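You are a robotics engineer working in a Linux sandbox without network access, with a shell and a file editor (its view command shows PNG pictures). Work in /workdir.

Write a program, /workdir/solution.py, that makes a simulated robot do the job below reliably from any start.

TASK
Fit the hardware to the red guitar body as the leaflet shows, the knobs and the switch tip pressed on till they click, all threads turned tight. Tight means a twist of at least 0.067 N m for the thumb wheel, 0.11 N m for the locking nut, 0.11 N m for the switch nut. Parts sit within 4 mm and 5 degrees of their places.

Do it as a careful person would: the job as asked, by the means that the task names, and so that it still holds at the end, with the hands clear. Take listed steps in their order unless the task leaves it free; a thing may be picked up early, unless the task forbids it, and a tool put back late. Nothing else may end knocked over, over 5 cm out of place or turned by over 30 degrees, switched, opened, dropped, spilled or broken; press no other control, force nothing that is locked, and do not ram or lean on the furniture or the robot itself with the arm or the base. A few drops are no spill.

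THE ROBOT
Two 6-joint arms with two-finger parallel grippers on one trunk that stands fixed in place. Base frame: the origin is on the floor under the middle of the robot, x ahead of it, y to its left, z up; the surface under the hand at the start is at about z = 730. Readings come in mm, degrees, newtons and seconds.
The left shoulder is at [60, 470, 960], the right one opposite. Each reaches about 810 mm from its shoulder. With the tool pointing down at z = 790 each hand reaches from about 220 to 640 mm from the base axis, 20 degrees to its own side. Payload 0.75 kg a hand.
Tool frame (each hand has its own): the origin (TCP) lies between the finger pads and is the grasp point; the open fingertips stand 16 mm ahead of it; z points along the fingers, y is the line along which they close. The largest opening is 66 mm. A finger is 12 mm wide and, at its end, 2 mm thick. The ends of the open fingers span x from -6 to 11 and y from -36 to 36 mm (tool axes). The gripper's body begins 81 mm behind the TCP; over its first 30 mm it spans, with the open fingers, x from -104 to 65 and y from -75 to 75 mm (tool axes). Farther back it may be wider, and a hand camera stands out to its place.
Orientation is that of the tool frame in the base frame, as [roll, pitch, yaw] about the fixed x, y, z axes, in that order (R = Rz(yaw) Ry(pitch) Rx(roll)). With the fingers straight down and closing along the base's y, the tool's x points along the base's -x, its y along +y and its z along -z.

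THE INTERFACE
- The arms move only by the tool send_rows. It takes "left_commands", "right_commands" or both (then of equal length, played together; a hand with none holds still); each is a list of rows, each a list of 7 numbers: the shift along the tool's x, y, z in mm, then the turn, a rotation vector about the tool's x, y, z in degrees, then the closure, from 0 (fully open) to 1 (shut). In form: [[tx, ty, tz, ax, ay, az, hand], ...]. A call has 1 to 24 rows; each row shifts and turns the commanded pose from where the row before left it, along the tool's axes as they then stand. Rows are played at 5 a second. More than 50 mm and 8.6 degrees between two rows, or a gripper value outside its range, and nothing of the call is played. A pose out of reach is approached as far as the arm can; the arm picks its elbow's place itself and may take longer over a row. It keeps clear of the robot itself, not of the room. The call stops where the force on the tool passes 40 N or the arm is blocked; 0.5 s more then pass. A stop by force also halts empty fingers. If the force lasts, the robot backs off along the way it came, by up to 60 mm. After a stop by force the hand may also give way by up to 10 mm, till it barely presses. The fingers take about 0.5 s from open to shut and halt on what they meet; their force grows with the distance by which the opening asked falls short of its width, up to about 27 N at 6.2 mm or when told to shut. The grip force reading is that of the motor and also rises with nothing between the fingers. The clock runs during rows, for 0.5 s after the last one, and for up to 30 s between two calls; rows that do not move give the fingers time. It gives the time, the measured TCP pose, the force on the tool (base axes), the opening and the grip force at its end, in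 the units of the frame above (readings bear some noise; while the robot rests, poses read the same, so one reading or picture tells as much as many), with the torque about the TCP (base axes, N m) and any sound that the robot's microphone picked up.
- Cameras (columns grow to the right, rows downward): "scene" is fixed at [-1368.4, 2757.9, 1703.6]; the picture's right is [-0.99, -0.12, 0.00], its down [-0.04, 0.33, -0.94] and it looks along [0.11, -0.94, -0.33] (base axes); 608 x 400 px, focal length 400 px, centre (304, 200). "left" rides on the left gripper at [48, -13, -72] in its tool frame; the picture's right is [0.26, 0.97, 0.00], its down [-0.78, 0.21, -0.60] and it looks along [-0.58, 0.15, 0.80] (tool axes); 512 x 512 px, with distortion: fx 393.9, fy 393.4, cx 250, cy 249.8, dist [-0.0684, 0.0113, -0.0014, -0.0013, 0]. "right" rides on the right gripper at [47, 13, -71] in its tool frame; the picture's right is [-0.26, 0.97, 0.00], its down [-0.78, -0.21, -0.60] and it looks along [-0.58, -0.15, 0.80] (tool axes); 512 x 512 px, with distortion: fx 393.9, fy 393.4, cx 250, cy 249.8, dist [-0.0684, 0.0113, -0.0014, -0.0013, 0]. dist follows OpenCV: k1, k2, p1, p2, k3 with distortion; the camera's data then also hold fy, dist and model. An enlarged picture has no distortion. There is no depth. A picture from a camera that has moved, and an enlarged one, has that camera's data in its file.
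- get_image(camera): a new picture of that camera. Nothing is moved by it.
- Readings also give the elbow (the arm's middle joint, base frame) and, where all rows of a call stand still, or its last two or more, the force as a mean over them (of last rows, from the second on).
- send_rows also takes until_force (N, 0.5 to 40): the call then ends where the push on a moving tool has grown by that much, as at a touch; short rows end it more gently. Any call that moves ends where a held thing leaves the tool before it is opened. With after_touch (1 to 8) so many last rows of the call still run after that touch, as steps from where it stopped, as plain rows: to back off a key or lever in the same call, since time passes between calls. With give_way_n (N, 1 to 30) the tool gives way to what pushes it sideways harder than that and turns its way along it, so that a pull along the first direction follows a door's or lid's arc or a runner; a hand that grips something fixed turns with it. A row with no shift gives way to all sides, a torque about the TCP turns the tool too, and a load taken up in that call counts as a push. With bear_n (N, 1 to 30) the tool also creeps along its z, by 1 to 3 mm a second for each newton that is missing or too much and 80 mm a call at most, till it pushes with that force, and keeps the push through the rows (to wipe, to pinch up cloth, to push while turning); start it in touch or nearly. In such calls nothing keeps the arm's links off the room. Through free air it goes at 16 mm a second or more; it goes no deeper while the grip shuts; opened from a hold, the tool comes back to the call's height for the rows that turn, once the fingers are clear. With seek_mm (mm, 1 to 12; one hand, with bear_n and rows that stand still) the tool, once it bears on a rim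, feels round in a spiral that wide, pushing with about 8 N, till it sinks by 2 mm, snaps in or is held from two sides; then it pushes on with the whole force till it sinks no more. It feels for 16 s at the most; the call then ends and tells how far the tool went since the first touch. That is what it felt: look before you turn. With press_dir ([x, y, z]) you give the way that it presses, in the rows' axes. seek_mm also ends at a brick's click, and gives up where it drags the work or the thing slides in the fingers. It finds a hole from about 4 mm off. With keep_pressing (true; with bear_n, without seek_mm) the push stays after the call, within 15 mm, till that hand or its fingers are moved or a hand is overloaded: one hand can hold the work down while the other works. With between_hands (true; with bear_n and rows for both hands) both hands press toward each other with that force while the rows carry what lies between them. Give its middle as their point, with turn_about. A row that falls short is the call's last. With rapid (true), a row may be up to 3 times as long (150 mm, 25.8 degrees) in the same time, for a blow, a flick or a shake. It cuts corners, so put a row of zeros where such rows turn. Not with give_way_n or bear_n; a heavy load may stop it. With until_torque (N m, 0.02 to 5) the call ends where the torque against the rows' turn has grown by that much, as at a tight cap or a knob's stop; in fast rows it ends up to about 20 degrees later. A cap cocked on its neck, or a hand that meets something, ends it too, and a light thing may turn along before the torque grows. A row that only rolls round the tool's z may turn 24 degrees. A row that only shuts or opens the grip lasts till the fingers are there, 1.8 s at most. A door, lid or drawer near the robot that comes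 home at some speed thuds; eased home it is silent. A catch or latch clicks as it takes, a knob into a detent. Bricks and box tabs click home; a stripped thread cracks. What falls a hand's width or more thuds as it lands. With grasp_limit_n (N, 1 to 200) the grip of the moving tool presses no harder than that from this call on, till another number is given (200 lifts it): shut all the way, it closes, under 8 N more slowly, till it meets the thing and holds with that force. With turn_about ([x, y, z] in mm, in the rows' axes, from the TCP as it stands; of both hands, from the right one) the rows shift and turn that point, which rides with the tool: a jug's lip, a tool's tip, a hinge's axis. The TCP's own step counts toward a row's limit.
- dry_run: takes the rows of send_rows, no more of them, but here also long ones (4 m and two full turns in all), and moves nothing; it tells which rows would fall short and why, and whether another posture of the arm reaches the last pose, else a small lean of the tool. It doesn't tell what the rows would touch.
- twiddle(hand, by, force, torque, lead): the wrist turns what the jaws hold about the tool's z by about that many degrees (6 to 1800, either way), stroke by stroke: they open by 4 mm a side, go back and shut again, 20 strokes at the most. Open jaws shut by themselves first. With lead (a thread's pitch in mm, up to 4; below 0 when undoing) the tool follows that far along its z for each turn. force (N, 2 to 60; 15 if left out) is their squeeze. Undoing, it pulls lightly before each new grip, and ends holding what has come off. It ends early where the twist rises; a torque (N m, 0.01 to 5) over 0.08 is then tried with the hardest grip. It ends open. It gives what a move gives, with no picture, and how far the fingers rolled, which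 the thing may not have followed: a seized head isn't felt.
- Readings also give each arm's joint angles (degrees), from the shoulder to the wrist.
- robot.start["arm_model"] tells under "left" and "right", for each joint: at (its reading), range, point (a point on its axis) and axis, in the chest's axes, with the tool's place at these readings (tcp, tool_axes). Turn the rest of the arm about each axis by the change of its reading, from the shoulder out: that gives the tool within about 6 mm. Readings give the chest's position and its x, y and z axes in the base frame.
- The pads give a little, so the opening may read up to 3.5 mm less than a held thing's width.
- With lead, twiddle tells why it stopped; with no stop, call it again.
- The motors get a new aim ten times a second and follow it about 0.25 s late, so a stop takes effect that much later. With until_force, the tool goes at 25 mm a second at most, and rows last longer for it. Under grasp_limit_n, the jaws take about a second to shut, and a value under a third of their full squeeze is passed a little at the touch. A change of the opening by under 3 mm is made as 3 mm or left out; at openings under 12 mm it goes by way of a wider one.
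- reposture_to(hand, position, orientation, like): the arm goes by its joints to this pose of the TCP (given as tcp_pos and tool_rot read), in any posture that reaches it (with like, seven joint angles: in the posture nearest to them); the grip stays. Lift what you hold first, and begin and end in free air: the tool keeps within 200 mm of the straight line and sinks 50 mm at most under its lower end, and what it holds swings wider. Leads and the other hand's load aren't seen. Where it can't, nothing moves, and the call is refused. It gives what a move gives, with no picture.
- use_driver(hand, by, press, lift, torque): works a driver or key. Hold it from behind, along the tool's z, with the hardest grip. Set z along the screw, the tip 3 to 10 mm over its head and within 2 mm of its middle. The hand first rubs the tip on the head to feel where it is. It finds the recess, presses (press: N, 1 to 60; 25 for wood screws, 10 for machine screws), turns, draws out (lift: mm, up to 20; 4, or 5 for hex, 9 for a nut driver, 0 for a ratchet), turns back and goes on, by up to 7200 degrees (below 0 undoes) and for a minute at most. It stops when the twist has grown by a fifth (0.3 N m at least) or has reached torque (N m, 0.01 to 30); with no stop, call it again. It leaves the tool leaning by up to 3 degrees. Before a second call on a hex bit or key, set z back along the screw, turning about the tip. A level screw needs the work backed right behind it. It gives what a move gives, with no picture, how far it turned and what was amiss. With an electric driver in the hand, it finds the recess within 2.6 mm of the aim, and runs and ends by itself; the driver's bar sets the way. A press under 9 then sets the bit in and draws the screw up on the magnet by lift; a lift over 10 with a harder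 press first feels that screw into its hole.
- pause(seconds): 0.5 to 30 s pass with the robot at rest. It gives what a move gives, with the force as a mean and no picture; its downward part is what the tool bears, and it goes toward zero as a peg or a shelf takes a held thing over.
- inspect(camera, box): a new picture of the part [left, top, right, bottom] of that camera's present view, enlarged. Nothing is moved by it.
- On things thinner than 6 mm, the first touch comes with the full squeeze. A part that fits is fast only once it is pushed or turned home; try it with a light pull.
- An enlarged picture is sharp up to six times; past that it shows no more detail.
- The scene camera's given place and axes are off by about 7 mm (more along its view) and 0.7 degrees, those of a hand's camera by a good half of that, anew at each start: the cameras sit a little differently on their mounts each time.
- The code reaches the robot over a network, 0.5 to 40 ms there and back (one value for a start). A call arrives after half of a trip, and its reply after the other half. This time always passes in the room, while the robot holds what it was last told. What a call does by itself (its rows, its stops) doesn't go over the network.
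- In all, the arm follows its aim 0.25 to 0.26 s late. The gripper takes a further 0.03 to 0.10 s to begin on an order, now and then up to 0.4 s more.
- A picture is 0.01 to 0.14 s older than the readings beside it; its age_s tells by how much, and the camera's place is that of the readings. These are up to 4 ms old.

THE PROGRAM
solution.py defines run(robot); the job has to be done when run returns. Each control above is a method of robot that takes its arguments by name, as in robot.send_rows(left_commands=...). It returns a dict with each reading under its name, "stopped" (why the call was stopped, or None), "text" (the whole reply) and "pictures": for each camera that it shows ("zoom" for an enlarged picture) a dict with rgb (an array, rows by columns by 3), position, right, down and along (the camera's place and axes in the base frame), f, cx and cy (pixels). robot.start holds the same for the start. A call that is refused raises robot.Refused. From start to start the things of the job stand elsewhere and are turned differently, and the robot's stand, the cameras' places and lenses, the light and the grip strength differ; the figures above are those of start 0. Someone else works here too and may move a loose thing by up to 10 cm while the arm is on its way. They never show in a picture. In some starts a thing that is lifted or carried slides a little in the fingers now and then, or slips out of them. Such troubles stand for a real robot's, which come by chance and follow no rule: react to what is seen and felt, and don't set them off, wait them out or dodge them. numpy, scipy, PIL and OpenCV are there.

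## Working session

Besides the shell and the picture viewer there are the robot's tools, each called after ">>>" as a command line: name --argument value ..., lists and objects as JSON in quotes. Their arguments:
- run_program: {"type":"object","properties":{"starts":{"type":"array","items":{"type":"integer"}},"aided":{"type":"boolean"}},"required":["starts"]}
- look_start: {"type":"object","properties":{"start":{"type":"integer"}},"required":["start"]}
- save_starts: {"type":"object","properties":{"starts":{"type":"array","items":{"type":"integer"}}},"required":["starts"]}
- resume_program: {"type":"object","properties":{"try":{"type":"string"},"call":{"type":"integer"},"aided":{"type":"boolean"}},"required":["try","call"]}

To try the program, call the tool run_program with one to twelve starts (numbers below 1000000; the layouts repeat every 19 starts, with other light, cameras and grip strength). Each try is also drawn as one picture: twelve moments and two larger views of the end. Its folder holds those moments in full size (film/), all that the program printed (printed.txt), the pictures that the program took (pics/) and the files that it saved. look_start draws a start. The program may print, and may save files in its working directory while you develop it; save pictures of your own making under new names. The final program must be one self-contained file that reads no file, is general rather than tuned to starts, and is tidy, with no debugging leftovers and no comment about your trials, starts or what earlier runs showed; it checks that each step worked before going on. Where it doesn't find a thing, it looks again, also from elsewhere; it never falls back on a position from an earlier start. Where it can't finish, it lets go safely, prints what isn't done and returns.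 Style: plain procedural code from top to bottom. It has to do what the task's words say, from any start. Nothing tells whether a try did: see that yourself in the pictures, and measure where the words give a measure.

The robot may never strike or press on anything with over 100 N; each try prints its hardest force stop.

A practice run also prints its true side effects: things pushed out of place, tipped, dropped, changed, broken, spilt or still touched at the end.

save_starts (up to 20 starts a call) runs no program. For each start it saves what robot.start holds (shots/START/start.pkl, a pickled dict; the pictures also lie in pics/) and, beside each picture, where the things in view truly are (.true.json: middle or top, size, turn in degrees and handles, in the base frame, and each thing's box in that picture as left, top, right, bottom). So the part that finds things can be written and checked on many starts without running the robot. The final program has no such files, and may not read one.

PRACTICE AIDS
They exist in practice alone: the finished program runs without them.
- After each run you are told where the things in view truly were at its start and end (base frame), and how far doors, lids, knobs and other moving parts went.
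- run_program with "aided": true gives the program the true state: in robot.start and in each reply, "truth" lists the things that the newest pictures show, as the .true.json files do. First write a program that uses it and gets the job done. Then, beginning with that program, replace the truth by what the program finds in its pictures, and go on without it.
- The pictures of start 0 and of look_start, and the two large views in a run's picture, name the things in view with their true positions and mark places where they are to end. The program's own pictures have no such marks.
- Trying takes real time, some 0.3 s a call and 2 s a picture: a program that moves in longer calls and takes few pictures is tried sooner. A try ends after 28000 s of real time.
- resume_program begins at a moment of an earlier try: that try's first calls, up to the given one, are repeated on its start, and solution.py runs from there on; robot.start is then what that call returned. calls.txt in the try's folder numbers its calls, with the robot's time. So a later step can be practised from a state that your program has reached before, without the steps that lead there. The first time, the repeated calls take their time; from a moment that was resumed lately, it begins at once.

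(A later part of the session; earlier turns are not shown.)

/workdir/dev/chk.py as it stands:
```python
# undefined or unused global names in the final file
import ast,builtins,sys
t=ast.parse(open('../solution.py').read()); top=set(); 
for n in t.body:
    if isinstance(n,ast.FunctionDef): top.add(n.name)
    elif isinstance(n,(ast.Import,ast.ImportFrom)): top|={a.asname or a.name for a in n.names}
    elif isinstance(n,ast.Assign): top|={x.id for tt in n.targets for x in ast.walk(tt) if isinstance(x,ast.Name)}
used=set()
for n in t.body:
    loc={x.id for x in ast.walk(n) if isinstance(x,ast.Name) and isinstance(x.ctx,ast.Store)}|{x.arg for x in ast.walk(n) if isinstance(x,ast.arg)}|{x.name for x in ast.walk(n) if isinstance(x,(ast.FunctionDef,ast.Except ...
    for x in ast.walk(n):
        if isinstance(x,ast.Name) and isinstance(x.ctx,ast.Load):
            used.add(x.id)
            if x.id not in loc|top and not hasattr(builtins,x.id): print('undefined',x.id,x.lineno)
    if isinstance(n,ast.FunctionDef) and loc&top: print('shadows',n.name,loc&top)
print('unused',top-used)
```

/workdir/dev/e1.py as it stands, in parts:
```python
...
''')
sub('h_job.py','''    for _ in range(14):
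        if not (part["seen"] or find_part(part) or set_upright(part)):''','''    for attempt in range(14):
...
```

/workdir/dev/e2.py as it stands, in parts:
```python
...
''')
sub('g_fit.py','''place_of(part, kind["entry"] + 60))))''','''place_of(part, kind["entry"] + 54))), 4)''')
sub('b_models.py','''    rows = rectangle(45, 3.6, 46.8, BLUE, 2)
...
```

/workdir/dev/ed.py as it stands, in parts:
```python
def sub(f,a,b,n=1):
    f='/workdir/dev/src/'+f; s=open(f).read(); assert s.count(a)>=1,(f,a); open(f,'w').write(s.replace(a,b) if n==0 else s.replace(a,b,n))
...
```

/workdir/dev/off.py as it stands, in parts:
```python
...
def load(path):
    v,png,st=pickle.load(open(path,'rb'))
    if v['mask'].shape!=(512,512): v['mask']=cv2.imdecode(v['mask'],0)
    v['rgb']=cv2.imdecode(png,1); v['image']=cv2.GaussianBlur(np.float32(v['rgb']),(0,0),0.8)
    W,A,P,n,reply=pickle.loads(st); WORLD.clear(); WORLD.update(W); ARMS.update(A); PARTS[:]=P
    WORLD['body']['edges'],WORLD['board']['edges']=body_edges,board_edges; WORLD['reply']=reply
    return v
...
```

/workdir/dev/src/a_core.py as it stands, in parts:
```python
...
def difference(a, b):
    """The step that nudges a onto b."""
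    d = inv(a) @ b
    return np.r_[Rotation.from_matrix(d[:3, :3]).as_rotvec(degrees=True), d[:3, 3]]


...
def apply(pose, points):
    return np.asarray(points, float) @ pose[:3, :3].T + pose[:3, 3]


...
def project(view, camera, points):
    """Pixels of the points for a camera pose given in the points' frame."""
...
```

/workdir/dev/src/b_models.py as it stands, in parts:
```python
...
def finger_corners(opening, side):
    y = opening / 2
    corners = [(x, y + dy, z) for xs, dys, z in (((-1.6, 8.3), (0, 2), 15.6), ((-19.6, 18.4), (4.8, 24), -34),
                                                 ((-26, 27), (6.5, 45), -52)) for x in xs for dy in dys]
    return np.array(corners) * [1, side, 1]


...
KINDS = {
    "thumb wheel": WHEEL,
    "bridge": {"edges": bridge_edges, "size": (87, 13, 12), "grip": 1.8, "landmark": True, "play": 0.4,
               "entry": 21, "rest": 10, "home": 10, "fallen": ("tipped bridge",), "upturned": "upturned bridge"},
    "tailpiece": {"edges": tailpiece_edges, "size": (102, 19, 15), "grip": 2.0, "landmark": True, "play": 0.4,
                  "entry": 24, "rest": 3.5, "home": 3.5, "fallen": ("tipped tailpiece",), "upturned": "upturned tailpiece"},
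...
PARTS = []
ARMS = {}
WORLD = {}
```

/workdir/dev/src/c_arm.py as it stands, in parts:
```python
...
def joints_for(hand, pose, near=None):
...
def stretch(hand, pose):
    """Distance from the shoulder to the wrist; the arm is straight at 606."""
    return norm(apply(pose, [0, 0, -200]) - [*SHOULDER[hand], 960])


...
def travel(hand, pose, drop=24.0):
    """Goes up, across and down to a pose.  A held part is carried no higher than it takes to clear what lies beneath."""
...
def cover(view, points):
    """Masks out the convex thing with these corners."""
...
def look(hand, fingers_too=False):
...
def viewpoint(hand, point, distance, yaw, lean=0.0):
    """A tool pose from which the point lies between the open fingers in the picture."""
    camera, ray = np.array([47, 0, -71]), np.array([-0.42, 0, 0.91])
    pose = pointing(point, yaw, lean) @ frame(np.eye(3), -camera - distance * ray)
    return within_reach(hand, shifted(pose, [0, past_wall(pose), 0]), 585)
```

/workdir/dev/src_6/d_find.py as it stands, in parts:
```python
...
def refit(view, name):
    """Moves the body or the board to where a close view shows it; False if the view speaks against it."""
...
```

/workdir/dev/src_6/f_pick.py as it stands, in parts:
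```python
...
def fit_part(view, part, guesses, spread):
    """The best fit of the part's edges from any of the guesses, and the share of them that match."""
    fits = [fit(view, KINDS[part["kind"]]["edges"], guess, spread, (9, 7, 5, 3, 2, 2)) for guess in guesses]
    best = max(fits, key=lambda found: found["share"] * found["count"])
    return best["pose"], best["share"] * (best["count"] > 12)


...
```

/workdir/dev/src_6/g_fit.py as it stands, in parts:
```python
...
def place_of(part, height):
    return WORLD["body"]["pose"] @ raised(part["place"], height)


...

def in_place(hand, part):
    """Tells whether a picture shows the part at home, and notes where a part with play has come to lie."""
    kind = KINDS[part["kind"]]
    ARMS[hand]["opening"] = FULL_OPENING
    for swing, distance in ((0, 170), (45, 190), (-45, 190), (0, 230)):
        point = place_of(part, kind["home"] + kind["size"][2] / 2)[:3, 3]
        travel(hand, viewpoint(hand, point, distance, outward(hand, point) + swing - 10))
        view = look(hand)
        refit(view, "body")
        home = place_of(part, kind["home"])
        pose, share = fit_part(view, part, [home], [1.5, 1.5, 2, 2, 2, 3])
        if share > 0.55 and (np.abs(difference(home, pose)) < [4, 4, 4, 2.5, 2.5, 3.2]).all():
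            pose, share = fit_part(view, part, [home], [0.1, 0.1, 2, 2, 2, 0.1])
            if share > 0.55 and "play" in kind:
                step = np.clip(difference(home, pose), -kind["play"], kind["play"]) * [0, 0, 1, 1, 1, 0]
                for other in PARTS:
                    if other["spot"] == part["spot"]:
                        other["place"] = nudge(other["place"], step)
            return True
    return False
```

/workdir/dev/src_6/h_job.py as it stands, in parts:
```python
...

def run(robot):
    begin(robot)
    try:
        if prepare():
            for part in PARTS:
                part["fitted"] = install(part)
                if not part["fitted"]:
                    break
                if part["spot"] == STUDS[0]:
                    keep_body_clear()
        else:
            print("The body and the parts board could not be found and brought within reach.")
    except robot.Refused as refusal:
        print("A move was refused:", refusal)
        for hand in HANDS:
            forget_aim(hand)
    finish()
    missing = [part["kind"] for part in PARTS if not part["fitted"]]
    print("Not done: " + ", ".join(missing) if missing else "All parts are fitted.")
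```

View /workdir/pics/m1.png

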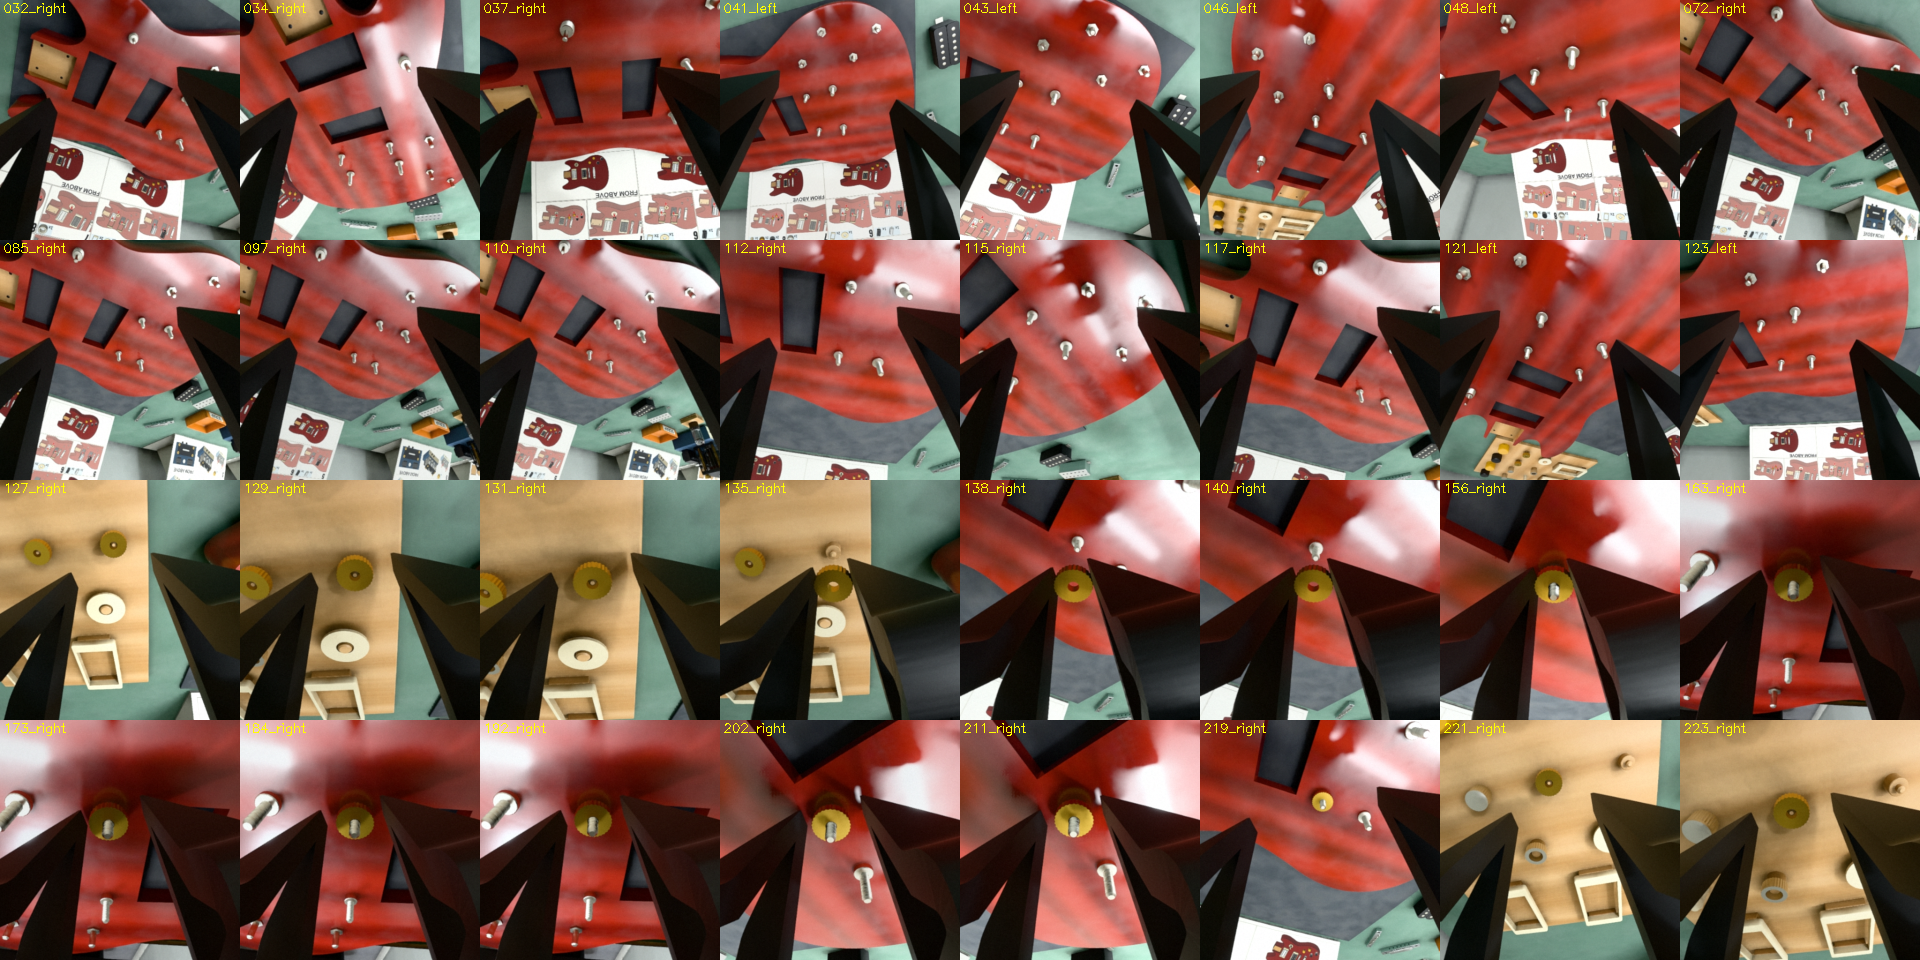

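```bash
cd /workdir; cat dev/x0.py; cat dev/src/z_dev.py | head -90; ls -d runs/06[0-9]_* runs/070*; ls runs/070_start106/*.pkl | tail -8; ls runs/070_start106/pics | sort -n | tail -8
```

```text
# ================================================================== development only
import pickle, os, sys, time, traceback
np.set_printoptions(precision=2, suppress=True, linewidth=220)
DEV = {"n": 0, "k": 0, "log": None, "part": None, "depth": 0}
def dlog(*a):
    if DEV["log"] is None: DEV["log"] = open("dev.txt", "w")
    print(*a, file=DEV["log"]); DEV["log"].flush()
class Spy:
    def __init__(self, robot): self.r = robot; self.start = robot.start; self.Refused = robot.Refused
    def __getattr__(self, name):
        def f(**kw):
            r = getattr(self.r, name)(**kw); DEV["n"] += 1
            if "time_s" in r and "right_tcp_pos" in r:
                with open("calls.pkl", "ab") as fh: pickle.dump((DEV["n"], name, kw, {k: v for k, v in r.items() if k not in ("pictures", "truth")}), fh)
                hs = [h for h in HANDS if h + "_commands" in kw or kw.get("hand") == h] or ["right"]
                ex = {k: v for k, v in r.items() if not (k.startswith(("left_", "right_", "chest")) or k in ("text", "pictures", "truth", "stopped", "time_s", "stops so far", "head pan, tilt") or k.startswith("stopped") or "allow a turn" in k)}
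                odd = ex or (r["stopped"] and "until_torque" not in kw)
                dlog("%s%d %.0fs" % ("!" if odd else "#", DEV["n"], r["time_s"]), name if name != "send_rows" else "", {k: v for k, v in kw.items() if "commands" not in k} or "",
                     *["%s %s F%s Mz%s o%s/%s" % (h[0], r[h + "_tcp_pos"], r[h + "_wrist_force"], r[h + "_moment"][2], r[h + "_opening"], r[h + "_finger_force"]) for h in hs], r["stopped"] or "", ex or "")
            if "pictures" in r and name == "get_image": DEV["rgb"] = r["pictures"][kw["camera"]]["rgb"]
            if "truth" in r: DEV["truth"] = r["truth"]
            return r
        return f
_look, _fit, _begin, _push_down, _check_hold, _run = look, fit, begin, push_down, check_hold, run
def begin(robot): _begin(Spy(robot))
def truths():
    ts = DEV.get("truth") or []; return ts["things"] if isinstance(ts, dict) else ts
def look(*a, **k):
    DEV["truth"] = None; v = _look(*a, **k); v["id"] = DEV["n"]
    pickle.dump(({**{k: x for k, x in v.items() if k not in ("image", "mask")}, "mask": cv2.imencode(".png", v["mask"])[1], "truth": truths()}, cv2.imencode(".jpg", DEV["rgb"], [1, 96, cv2.IMWRITE_JPEG_SAMPLING_FACTOR, cv2.IMWRITE_JPEG_SAMPLING_FACTOR_444])[1], state()), open("v%04d.pkl" % DEV["n"], "wb"))
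    if DEV["part"]: dlog("  T%d" % DEV["n"], *["%s y%s t%s |" % (t["centre"], t.get("yaw"), t.get("tilt")) for t in truths() if t["name"].endswith(DEV["part"]["kind"])])
    return v
def fit(view, model, guess, spread, *a):
    f = _fit(view, model, guess, spread, *a)
    dlog("    f%04d" % view.get("id", 0), model.__name__[:-6], f["count"], "%.2f" % f["share"], difference(guess, f["pose"]), f["pose"][:3, 3], "%.1f" % heading(f["pose"]))
    return f
def push_down(hand, *a):
    p = ARMS[hand]["holds"]
    if p: show("over", inv(place_of(p, 0)) @ tool_pose(hand) @ p["in_tool"])
    r = _push_down(hand, *a)
    if p: show("down", inv(place_of(p, 0)) @ tool_pose(hand) @ p["in_tool"])
    return r
_settle = settle
def settle(hand, pose, tolerance, *a):
    n = DEV["n"]; r = _settle(hand, pose, tolerance, *a); dlog("      settle", tolerance, r, DEV["n"] - n, difference(pose, tool_pose(hand)), pose[:3, 3].round(), "%.0f" % stretch(hand, pose)); return r
_regrip = regrip
def regrip(hand, part, *a):
    b = WORLD["body"]["pose"]; r = _regrip(hand, part, *a); dlog("      regrip", r, "%.0f" % part["turned"], (WORLD["body"]["pose"] - b)[:2, 3], (inv(tool_pose(hand)) @ seated_pose(part))[:3, 3]); return r
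def check_hold(view, part):
    r = _check_hold(view, part); show("in tool", part["in_tool"]); return r
def traced(name):
    f = globals()[name]
    def g(*a, **k):
        if name == "install": DEV["part"] = a[0]; checkpoint("i%d" % [p is a[0] for p in PARTS].index(True))
        t = time.process_time(); n = DEV["n"]; r = f(*a, **k)
        dlog("=", name, *[x["kind"] if isinstance(x, dict) else x for x in a if isinstance(x, (str, dict))], "->", r, "calls %d-%d" % (n, DEV["n"]), "t=%.0f" % WORLD["reply"]["time_s"], "cpu %.1f" % (time.process_time() - t))
        if name in ("survey", "find_again"): T = WORLD[a[-1].split()[0]]["pose"]; dlog("      ", T[:3, 3], "%.1f" % heading(T), T[:2, 2] * 57.3, len(WORLD["stands"]))
        return r
    globals()[name] = g
for _n in "calibrate_camera survey find_again draw_body_near keep_body_clear find_part pick put_down top_side upside_down roll_over recover seat run_down pull_tight resume_turning press_from_above fasten in_place install".split(): traced(_n)
def state():
    W = {k: v for k, v in WORLD.items() if k not in ("robot", "reply")}
    for k in ("body", "board"): W[k] = {a: b for a, b in W[k].items() if a != "edges"}
    return pickle.dumps((W, ARMS, PARTS, DEV["n"], {k: v for k, v in WORLD["reply"].items() if k not in ("pictures", "truth")}))
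def checkpoint(name):
    open("ck_%s.pkl" % name, "wb").write(state()); dlog("== checkpoint", name, DEV["n"])
def restore(robot, blob):
    W, A, P, n, reply = pickle.loads(blob); WORLD.clear(); WORLD.update(W); ARMS.update(A); PARTS[:] = P; DEV["n"] = n
    WORLD["body"]["edges"], WORLD["board"]["edges"] = body_edges, board_edges
    WORLD["robot"], WORLD["reply"] = Spy(robot), reply
def zoom(hand, point, half, name):
    v = {"camera": tool_pose(hand) @ ARMS[hand]["mount"], "f": 394, "fy": 394, "cx": 250, "cy": 250, "dist": [0] * 5}
    u = np.clip(project(v, v["camera"], np.asarray(point, float)), half, 511 - half).astype(int)
    p = WORLD["robot"].inspect(camera=hand, box=[int(x) for x in (u[0] - half, u[1] - half, u[0] + half, u[1] + half)])["pictures"]["zoom"]
    cv2.imwrite(name + ".png", p["rgb"][:, :, ::-1])
def show(tag, T): dlog("      ", tag, T[:3, 3], T[:3, 2] * 57.3)
def watch(point, hand="left", dist=240, lean=38):
    P = viewpoint(hand, np.asarray(point, float), dist, outward(hand, point), lean)
    glide(hand, [within_reach(hand, raised(P, 60)), P])
runs/060_start15
runs/060_start4
runs/060_start75
runs/061_start15
runs/061_start75
runs/062_start75
runs/063_start75
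runs/065_start15
runs/065_start3
runs/065_start75
runs/066_start100
runs/066_start101
runs/066_start102
runs/066_start103
runs/066_start104
runs/066_start105
runs/066_start106
runs/066_start107
runs/066_start108
runs/066_start109
runs/066_start114
runs/066_start118
runs/067_start114
runs/068_start103
runs/069_start104
runs/070_start106
runs/070_start106/v0856.pkl
runs/070_start106/v0858.pkl
runs/070_start106/v0860.pkl
runs/070_start106/v0864.pkl
runs/070_start106/v0866.pkl
runs/070_start106/v0868.pkl
runs/070_start106/v0878.pkl
runs/070_start106/v0883.pkl
926_right.json
926_right.png
928_right.json
928_right.png
938_right.json
938_right.png
944_right.json
944_right.png
```

```bash
cd /workdir; ls dev/x*.py | head -50; for f in dev/xf*.py dev/x_full.py dev/xall.py; do [ -f $f ] && cat $f; done; tail -25 runs/066_start108/solution.py | cut -c1-220; ls runs/066_start108/*.png; ls runs/066_start108/v*.pkl | tail -4; tail -12 runs/066_start108/dev.txt | cut -c1-200
```

```text
dev/x0.py
dev/x1.py
dev/x10.py
dev/x11.py
dev/x12.py
dev/x13.py
dev/x13b.py
dev/x14.py
dev/x15.py
dev/x16.py
dev/x16b.py
dev/x17.py
dev/x17b.py
dev/x2.py
dev/x20.py
dev/x21.py
dev/x22.py
dev/x23.py
dev/x24.py
dev/x25.py
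dev/x3.py
dev/x30.py
dev/x31.py
dev/x32.py
dev/x33.py
dev/x4.py
dev/x40.py
dev/x5.py
dev/x6.py
dev/x7.py
dev/x8.py
dev/x9.py
dev/xc.py
        t = time.process_time(); n = DEV["n"]; r = f(*a, **k)
        dlog("=", name, *[x["kind"] if isinstance(x, dict) else x for x in a if isinstance(x, (str, dict))], "->", r, "calls %d-%d" % (n, DEV["n"]), "t=%.0f" % WORLD["reply"]["time_s"], "cpu %.1f" % (time.process_time() 
        if name in ("survey", "find_again"): T = WORLD[a[-1].split()[0]]["pose"]; dlog("      ", T[:3, 3], "%.1f" % heading(T), T[:2, 2] * 57.3, len(WORLD["stands"]))
        return r
    globals()[name] = g
for _n in "calibrate_camera survey find_again draw_body_near keep_body_clear find_part pick put_down top_side roll_over set_upright seat run_down pull_tight resume_turning press_from_above fasten in_place install".split(
def state():
    W = {k: v for k, v in WORLD.items() if k not in ("robot", "reply")}
    for k in ("body", "board"): W[k] = {a: b for a, b in W[k].items() if a != "edges"}
    return pickle.dumps((W, ARMS, PARTS, DEV["n"], {k: v for k, v in WORLD["reply"].items() if k not in ("pictures", "truth")}))
def checkpoint(name):
    open("ck_%s.pkl" % name, "wb").write(state()); dlog("== checkpoint", name, DEV["n"])
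def restore(robot, blob):
    W, A, P, n, reply = pickle.loads(blob); WORLD.clear(); WORLD.update(W); ARMS.update(A); PARTS[:] = P; DEV["n"] = n
    WORLD["body"]["edges"], WORLD["board"]["edges"] = body_edges, board_edges
    WORLD["robot"], WORLD["reply"] = Spy(robot), reply
def zoom(hand, point, half, name):
    v = {"camera": tool_pose(hand) @ ARMS[hand]["mount"], "f": 394, "fy": 394, "cx": 250, "cy": 250, "dist": [0] * 5}
    u = np.clip(project(v, v["camera"], np.asarray(point, float)), half, 511 - half).astype(int)
    p = WORLD["robot"].inspect(camera=hand, box=[int(x) for x in (u[0] - half, u[1] - half, u[0] + half, u[1] + half)])["pictures"]["zoom"]
    cv2.imwrite(name + ".png", p["rgb"][:, :, ::-1])
def show(tag, T): dlog("      ", tag, T[:3, 3], T[:3, 2] * 57.3)
def watch(point, hand="left", dist=240, lean=38):
    P = viewpoint(hand, np.asarray(point, float), dist, outward(hand, point), lean)
    glide(hand, [within_reach(hand, raised(P, 60)), P])
runs/066_start108/film.png
runs/066_start108/v1140.pkl
runs/066_start108/v1142.pkl
runs/066_start108/v1144.pkl
runs/066_start108/v1154.pkl
       in tool [ 3.21 -0.3  22.2 ] [ -4.61   0.18 -57.11]
#1155 1657s   r [301.3, -172.4, 819.9] F[1.2, 3.3, 11.3] Mz-0.05 o9.7/23.6  
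#1156 1658s   r [301.4, -172.3, 819.8] F[-0.1, 0.3, 12.7] Mz-0.09 o9.7/24.2  
#1157 1659s   r [301.0, -173.0, 817.2] F[0.0, 1.0, 8.3] Mz-0.02 o9.4/23.8  
!1158 1659s   r [300.4, -173.3, 815.5] F[5.2, 6.9, 10.1] Mz0.06 o9.4/23.5  {'heard': 'snap'}
= seat right switch tip -> True calls 1140-1158 t=1659 cpu 0.9
#1159 1660s   r [300.5, -173.5, 815.6] F[1.3, 2.3, -8.7] Mz0.04 o9.4/23.8  
#1160 1661s  {'grasp_limit_n': 200} r [300.9, -174.3, 815.2] F[3.3, 4.2, -2.0] Mz0.04 o23.3/0.1  
#1161 1663s   r [300.6, -175.4, 861.9] F[-0.1, 1.2, -5.7] Mz0.03 o23.3/0.0  
= fasten right switch tip -> True calls 1158-1161 t=1663 cpu 0.0
= install switch tip -> True calls 1129-1161 t=1663 cpu 1.3
#1162 1667s   r [298.5, -351.2, 932.0] F[1.2, 0.7, 3.4] Mz-0.03 o65.9/0.1  
```

```bash
cd /workdir/dev; python3 - <<'E'
from ed import *
sub('g_fit.py','''def in_place(hand, part):''','''def seen_home(view, part):
    home = place_of(part, KINDS[part["kind"]]["home"])
    pose, share = fit_part(view, part, [home], [1.5, 1.5, 2, 2, 2, 3])
    return share > 0.55 and (np.abs(difference(home, pose)) < [4, 4, 4, 2.5, 2.5, 3.2]).all()


def in_place(hand, part):''')
sub('g_fit.py','''        home = place_of(part, kind["home"])
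        pose, share = fit_part(view, part, [home], [1.5, 1.5, 2, 2, 2, 3])
        if share > 0.55 and (np.abs(difference(home, pose)) < [4, 4, 4, 2.5, 2.5, 3.2]).all():
            pose, share''','''        if seen_home(view, part):
            home = place_of(part, kind["home"])
            pose, share''')
sub('h_job.py','''def run(robot):''','''def look_over():
    """Looks at the finished body, last from high above; gives the clicked parts that no picture shows in place."""
    unseen = [part for part in PARTS if "clicks" in KINDS[part["kind"]]]
    for spot, distance, yaw in (((-70, -100), 190, 45), ((-100, 65), 200, 70), ((-60, -5), 300, 80)):
        travel("right", viewpoint("right", apply(WORLD["body"]["pose"], [*spot, 0]), distance, yaw))
        view = look("right")
        refit(view, "body")
        unseen = [part for part in unseen if not seen_home(view, part)]
    return [part["kind"] for part in unseen]


def run(robot):''')
sub('h_job.py','''    print("Not done: " + ", ".join(missing) if missing else "All parts are fitted.")''','''    if missing:
        print("Not done: " + ", ".join(missing))
        return
    unseen = look_over()
    print("Clicked, but not made out in the last pictures: " + ", ".join(unseen) if unseen else "All parts are fitted.")''')
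E
diff -r src_6 src; cat > t_over.py <<'E'
exec(open('/workdir/dev/off.py').read())
for run in ('066_start108','066_start100','066_start101','066_start105'):
    for f in sorted(glob.glob(f'/workdir/runs/{run}/v*.pkl'))[-24:]:
        v=load(f); ok=refit(v,'body')
        print(run,f[-9:-4],ok,[(int(p['fitted']),int(bool(seen_home(v,p)))) for p in PARTS if 'clicks' in KINDS[p['kind']]])
    for spot, distance, yaw in (((-70, -100), 190, 45), ((-100, 65), 200, 70), ((-60, -5), 300, 80)):
        P=viewpoint("right", apply(WORLD["body"]["pose"], [*spot, 0]), distance, yaw)
        cam=P@ARMS['right']['mount']; w=dict(v,camera=cam)
        print(P[:3,3],round(stretch('right',P)),np.round(joints_for('right',P)))
        print('   ',[tuple(np.round(project(w,cam,place_of(p,KINDS[p['kind']]['home']+5)[:3,3])).astype(int).ravel().tolist()) for p in PARTS])
E
python3 t_over.py 2>&1 | awk 'NR<=32 || /^\[|^    /'
```

```text
diff -r src_6/g_fit.py src/g_fit.py
365a366,371
> def seen_home(view, part):
>     home = place_of(part, KINDS[part["kind"]]["home"])
>     pose, share = fit_part(view, part, [home], [1.5, 1.5, 2, 2, 2, 3])
>     return share > 0.55 and (np.abs(difference(home, pose)) < [4, 4, 4, 2.5, 2.5, 3.2]).all()
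> 
> 
375,377c381,382
<         home = place_of(part, kind["home"])
<         pose, share = fit_part(view, part, [home], [1.5, 1.5, 2, 2, 2, 3])
<         if share > 0.55 and (np.abs(difference(home, pose)) < [4, 4, 4, 2.5, 2.5, 3.2]).all():
---
>         if seen_home(view, part):
>             home = place_of(part, kind["home"])
diff -r src_6/h_job.py src/h_job.py
64a65,75
> def look_over():
>     """Looks at the finished body, last from high above; gives the clicked parts that no picture shows in place."""
>     unseen = [part for part in PARTS if "clicks" in KINDS[part["kind"]]]
>     for spot, distance, yaw in (((-70, -100), 190, 45), ((-100, 65), 200, 70), ((-60, -5), 300, 80)):
>         travel("right", viewpoint("right", apply(WORLD["body"]["pose"], [*spot, 0]), distance, yaw))
>         view = look("right")
>         refit(view, "body")
>         unseen = [part for part in unseen if not seen_home(view, part)]
>     return [part["kind"] for part in unseen]
> 
> 
83c94,98
<     print("Not done: " + ", ".join(missing) if missing else "All parts are fitted.")
---
>     if missing:
>         print("Not done: " + ", ".join(missing))
>         return
>     unseen = look_over()
>     print("Clicked, but not made out in the last pictures: " + ", ".join(unseen) if unseen else "All parts are fitted.")
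066_start108 v1033 True [(1, 0), (0, 0), (0, 0), (0, 0), (0, 0)]
066_start108 v1045 True [(1, 1), (0, 1), (0, 0), (0, 0), (0, 0)]
066_start108 v1053 True [(1, 0), (1, 0), (0, 0), (0, 0), (0, 0)]
066_start108 v1055 True [(1, 0), (1, 0), (0, 0), (0, 0), (0, 0)]
066_start108 v1058 True [(1, 0), (1, 0), (0, 0), (0, 0), (0, 0)]
066_start108 v1062 True [(1, 0), (1, 0), (0, 0), (0, 0), (0, 0)]
066_start108 v1064 True [(1, 1), (1, 1), (0, 0), (0, 0), (0, 0)]
066_start108 v1066 True [(1, 1), (1, 1), (0, 0), (0, 0), (0, 0)]
066_start108 v1078 True [(1, 0), (1, 1), (0, 1), (0, 0), (0, 0)]
066_start108 v1087 True [(1, 0), (1, 0), (1, 0), (0, 0), (0, 0)]
066_start108 v1089 True [(1, 0), (1, 0), (1, 0), (0, 0), (0, 0)]
066_start108 v1093 True [(1, 0), (1, 0), (1, 0), (0, 0), (0, 0)]
066_start108 v1097 True [(1, 0), (1, 0), (1, 0), (0, 0), (0, 0)]
066_start108 v1100 True [(1, 1), (1, 1), (1, 0), (0, 0), (0, 0)]
066_start108 v1102 True [(1, 0), (1, 1), (1, 0), (0, 0), (0, 0)]
066_start108 v1110 True [(1, 0), (1, 1), (1, 0), (0, 0), (0, 0)]
066_start108 v1123 True [(1, 0), (1, 0), (1, 1), (0, 1), (0, 0)]
066_start108 v1132 True [(1, 0), (1, 0), (1, 0), (1, 0), (0, 0)]
066_start108 v1134 True [(1, 0), (1, 0), (1, 0), (1, 0), (0, 0)]
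066_start108 v1136 True [(1, 0), (1, 0), (1, 0), (1, 0), (0, 0)]
066_start108 v1140 True [(1, 0), (1, 0), (1, 0), (1, 0), (0, 0)]
066_start108 v1142 True [(1, 1), (1, 0), (1, 0), (1, 0), (0, 0)]
066_start108 v1144 True [(1, 1), (1, 0), (1, 0), (1, 0), (0, 0)]
066_start108 v1154 True [(1, 0), (1, 0), (1, 0), (1, 0), (0, 0)]
[ 285.15 -187.26  880.19] 381 [ 51.  10. 113.   0.  57.   6.]
    [(347, 369), (408, 291), (376, 340), (435, 346), (406, 397), (485, 316), (305, 296), (162, 257), (248, 152), (308, 312), (157, 272), (248, 154), (485, 216), (596, 179), (581, 266), (672, 240), (247, 167)]
[235.84 -42.17 888.63] 480 [68. 26. 86. -0. 68. -2.]
    [(15, 271), (79, 187), (40, 238), (117, 276), (76, 326), (156, 247), (-16, 166), (-202, 39), (-116, -89), (-31, 178), (-234, 43), (-121, -90), (167, 122), (287, 126), (272, 231), (364, 236), (-154, -96)]
[ 286.97 -146.65  980.5 ] 452 [ 55.   8.  95.  -0.  77. -25.]
    [(180, 246), (253, 199), (215, 226), (249, 258), (211, 289), (291, 243), (180, 172), (92, 72), (207, 26), (178, 180), (85, 76), (207, 27), (324, 170), (391, 184), (360, 243), (413, 255), (205, 30)]
066_start100 v1059 True [(1, 0), (0, 0), (0, 0), (0, 0), (0, 0)]
066_start100 v1061 True [(1, 1), (0, 0), (0, 0), (0, 0), (0, 0)]
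[ 288.25 -189.53  878.59] 381 [ 51.  10. 113.   0.  56.   6.]
    [(362, 370), (424, 288), (393, 339), (451, 344), (422, 396), (502, 312), (319, 296), (173, 261), (262, 151), (322, 312), (170, 276), (262, 153), (502, 210), (613, 171), (597, 259), (689, 230), (263, 165)]
[236.9  -45.25 885.79] 477 [67. 26. 87. -0. 67. -3.]
    [(23, 278), (89, 191), (50, 244), (128, 281), (86, 333), (168, 250), (-10, 171), (-203, 46), (-115, -90), (-25, 183), (-235, 51), (-119, -91), (179, 122), (302, 123), (286, 231), (378, 234), (-153, -98)]
[ 288.82 -149.03  978.22] 451 [ 55.   8.  95.  -0.  76. -26.]
    [(188, 249), (261, 200), (223, 229), (258, 260), (219, 292), (300, 244), (187, 174), (96, 75), (213, 26), (185, 182), (89, 80), (213, 26), (332, 169), (400, 182), (369, 242), (422, 252), (212, 29)]
[ 285.68 -192.48  879.32] 377 [ 51.  10. 114.   0.  56.   6.]
    [(360, 366), (425, 285), (392, 335), (451, 343), (420, 394), (504, 311), (320, 291), (170, 251), (263, 142), (324, 307), (166, 267), (263, 143), (506, 207), (621, 169), (602, 259), (696, 232), (264, 156)]
[234.97 -47.94 887.16] 474 [67. 25. 88.  0. 67. -3.]
    [(19, 267), (86, 179), (46, 232), (126, 273), (82, 324), (166, 241), (-11, 158), (-210, 23), (-121, -117), (-26, 170), (-245, 26), (-126, -118), (179, 110), (304, 114), (286, 224), (380, 229), (-163, -128)]
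[ 286.65 -151.94  979.19] 448 [ 55.   8.  96.  -0.  76. -25.]
    [(187, 242), (262, 193), (223, 221), (257, 255), (218, 286), (301, 239), (188, 166), (96, 62), (216, 14), (186, 174), (89, 66), (216, 15), (334, 163), (403, 178), (370, 239), (424, 250), (214, 17)]
[ 289.43 -190.23  879.4 ] 381 [ 51.  10. 113.   0.  57.   6.]
    [(356, 368), (416, 287), (386, 337), (446, 343), (417, 395), (495, 311), (314, 294), (167, 260), (249, 150), (317, 310), (163, 275), (249, 152), (493, 208), (606, 168), (593, 257), (686, 228), (249, 164)]
[234.96 -47.21 887.89] 475 [68. 25. 88.  0. 67. -3.]
    [(18, 277), (80, 191), (43, 242), (122, 281), (81, 331), (159, 249), (-13, 172), (-201, 52), (-123, -82), (-27, 184), (-232, 57), (-128, -83), (167, 122), (288, 122), (276, 230), (369, 233), (-162, -89)]
[ 288.1  -149.93  979.62] 450 [ 55.   8.  95.  -0.  77. -26.]
    [(182, 248), (255, 199), (217, 228), (252, 261), (215, 292), (294, 243), (183, 175), (90, 77), (203, 27), (180, 183), (83, 82), (202, 27), (325, 168), (393, 181), (364, 242), (418, 252), (200, 30)]
```

```bash
cd /workdir/dev; cat > t_over2.py <<'E'
exec(open('/workdir/dev/off.py').read())
v=load(sorted(glob.glob('/workdir/runs/066_start108/v*.pkl'))[-1])
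def score(spot,distance,yaw,which=None):
    P=viewpoint("right", apply(WORLD["body"]["pose"], [*spot, 0]), distance, yaw)
    cam=P@ARMS['right']['mount']; w=dict(v,camera=cam,mask=np.zeros((512,512),np.uint8))
    for side in (-1,1): cover(w, apply(P, finger_corners(66, side)))
    d=cv2.distanceTransform(np.uint8(np.pad(w['mask']==0,1)),cv2.DIST_L2,3)[1:-1,1:-1]
    u=np.array([np.ravel(project(w,cam,place_of(p,KINDS[p['kind']]['home']+8)[:3,3])) for p in (which or PARTS)]).round().astype(int)
    return min(d[y,x] if 0<=x<512 and 0<=y<512 else -1 for x,y in u),P[:3,3].round(),round(stretch('right',P))
for D in (300,330,360):
    r=sorted([(score((x,y),D,yaw)[0],x,y,yaw) for x in range(-90,1,15) for y in range(-40,61,15) for yaw in range(40,111,10)])[::-1][:4]
    print(D,r,score(r[0][1:3],D,r[0][3]))
K=[p for p in PARTS if 'knob' in p['kind']]
print(score((-100,65),200,70,K), score((-70,-100),190,45,PARTS[-1:]))
E
python3 t_over2.py
```

```text
300 [(np.float32(29.8016), -60, -40, 110), (np.float32(25.785), -30, 35, 40), (np.float32(24.647406), -75, -40, 100), (np.float32(23.875), -15, 20, 40)] (np.float32(29.8016), array([ 334., -178.,  981.]), 457)
330 [(np.float32(34.5766), -30, 50, 40), (np.float32(34.380005), -15, 20, 40), (np.float32(33.36881), -75, -40, 110), (np.float32(31.515), -15, 35, 40)] (np.float32(34.5766), array([ 249.,  -69., 1008.]), 509)
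360 [(np.float32(45.84), -75, -40, 110), (np.float32(40.9386), -75, -25, 110), (np.float32(38.200012), -15, 50, 40), (np.float32(37.118603), -90, -40, 100)] (np.float32(45.84), array([ 328., -204., 1035.]), 467)
(np.float32(13.37), array([235., -43., 889.]), 480) (np.float32(105.05014), array([ 285., -188.,  880.]), 380)
```

```bash
cd /workdir/dev; cat >> t_over2.py <<'E'
r=sorted([(score((x,y),200,yaw,K)[0],x,y,yaw) for x in range(-105,-59,15) for y in range(40,101,15) for yaw in range(40,91,10)])[::-1][:5]
print(r,score(r[0][1:3],200,r[0][3],K)); print(score((-30,35),300,40))
E
python3 t_over2.py | tail -2
```

```text
[(np.float32(61.58344), -105, 70, 90), (np.float32(52.52504), -105, 85, 90), (np.float32(48.971836), -105, 85, 80), (np.float32(48.16433), -105, 55, 90), (np.float32(46.001526), -105, 100, 70)] (np.float32(61.58344), array([242., -41., 889.]), 484)
(np.float32(25.785), array([262., -75., 981.]), 495)
```

```bash
cd /workdir/dev; python3 - <<'E'
from ed import *
sub('h_job.py','((-100, 65), 200, 70), ((-60, -5), 300, 80))','((-105, 70), 200, 90), ((-30, 35), 300, 40))')
E
./build.sh final; python3 chk.py 2>&1 | tail; cp ../solution.py final_7.py; rm -rf src_7; cp -r src src_7; diff final_6.py final_7.py
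cat > t_over3.py <<'E'
exec(open('/workdir/dev/off.py').read())
v=load(sorted(glob.glob('/workdir/runs/066_start108/v*.pkl'))[-3])
travel=lambda *a: print('travel',a[1][:3,3])
look=lambda hand: v
print(look_over())
E
python3 t_over3.py
```

```text
shadows edge_rows {'outward'}
shadows segment {'outward'}
unused {'run'}
1768a1769,1774
> def seen_home(view, part):
>     home = place_of(part, KINDS[part["kind"]]["home"])
>     pose, share = fit_part(view, part, [home], [1.5, 1.5, 2, 2, 2, 3])
>     return share > 0.55 and (np.abs(difference(home, pose)) < [4, 4, 4, 2.5, 2.5, 3.2]).all()
> 
> 
1778,1780c1784,1785
<         home = place_of(part, kind["home"])
<         pose, share = fit_part(view, part, [home], [1.5, 1.5, 2, 2, 2, 3])
<         if share > 0.55 and (np.abs(difference(home, pose)) < [4, 4, 4, 2.5, 2.5, 3.2]).all():
---
>         if seen_home(view, part):
>             home = place_of(part, kind["home"])
1852a1858,1868
> def look_over():
>     """Looks at the finished body, last from high above; gives the clicked parts that no picture shows in place."""
>     unseen = [part for part in PARTS if "clicks" in KINDS[part["kind"]]]
>     for spot, distance, yaw in (((-70, -100), 190, 45), ((-105, 70), 200, 90), ((-30, 35), 300, 40)):
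>         travel("right", viewpoint("right", apply(WORLD["body"]["pose"], [*spot, 0]), distance, yaw))
>         view = look("right")
>         refit(view, "body")
>         unseen = [part for part in unseen if not seen_home(view, part)]
>     return [part["kind"] for part in unseen]
> 
> 
1871c1887,1891
<     print("Not done: " + ", ".join(missing) if missing else "All parts are fitted.")
---
>     if missing:
>         print("Not done: " + ", ".join(missing))
>         return
>     unseen = look_over()
>     print("Clicked, but not made out in the last pictures: " + ", ".join(unseen) if unseen else "All parts are fitted.")
travel [ 285.4  -186.65  880.34]
travel [241.88 -41.41 888.78]
travel [261.54 -75.66 981.16]
['volume knob', 'tone knob', 'tone knob', 'switch tip']
```

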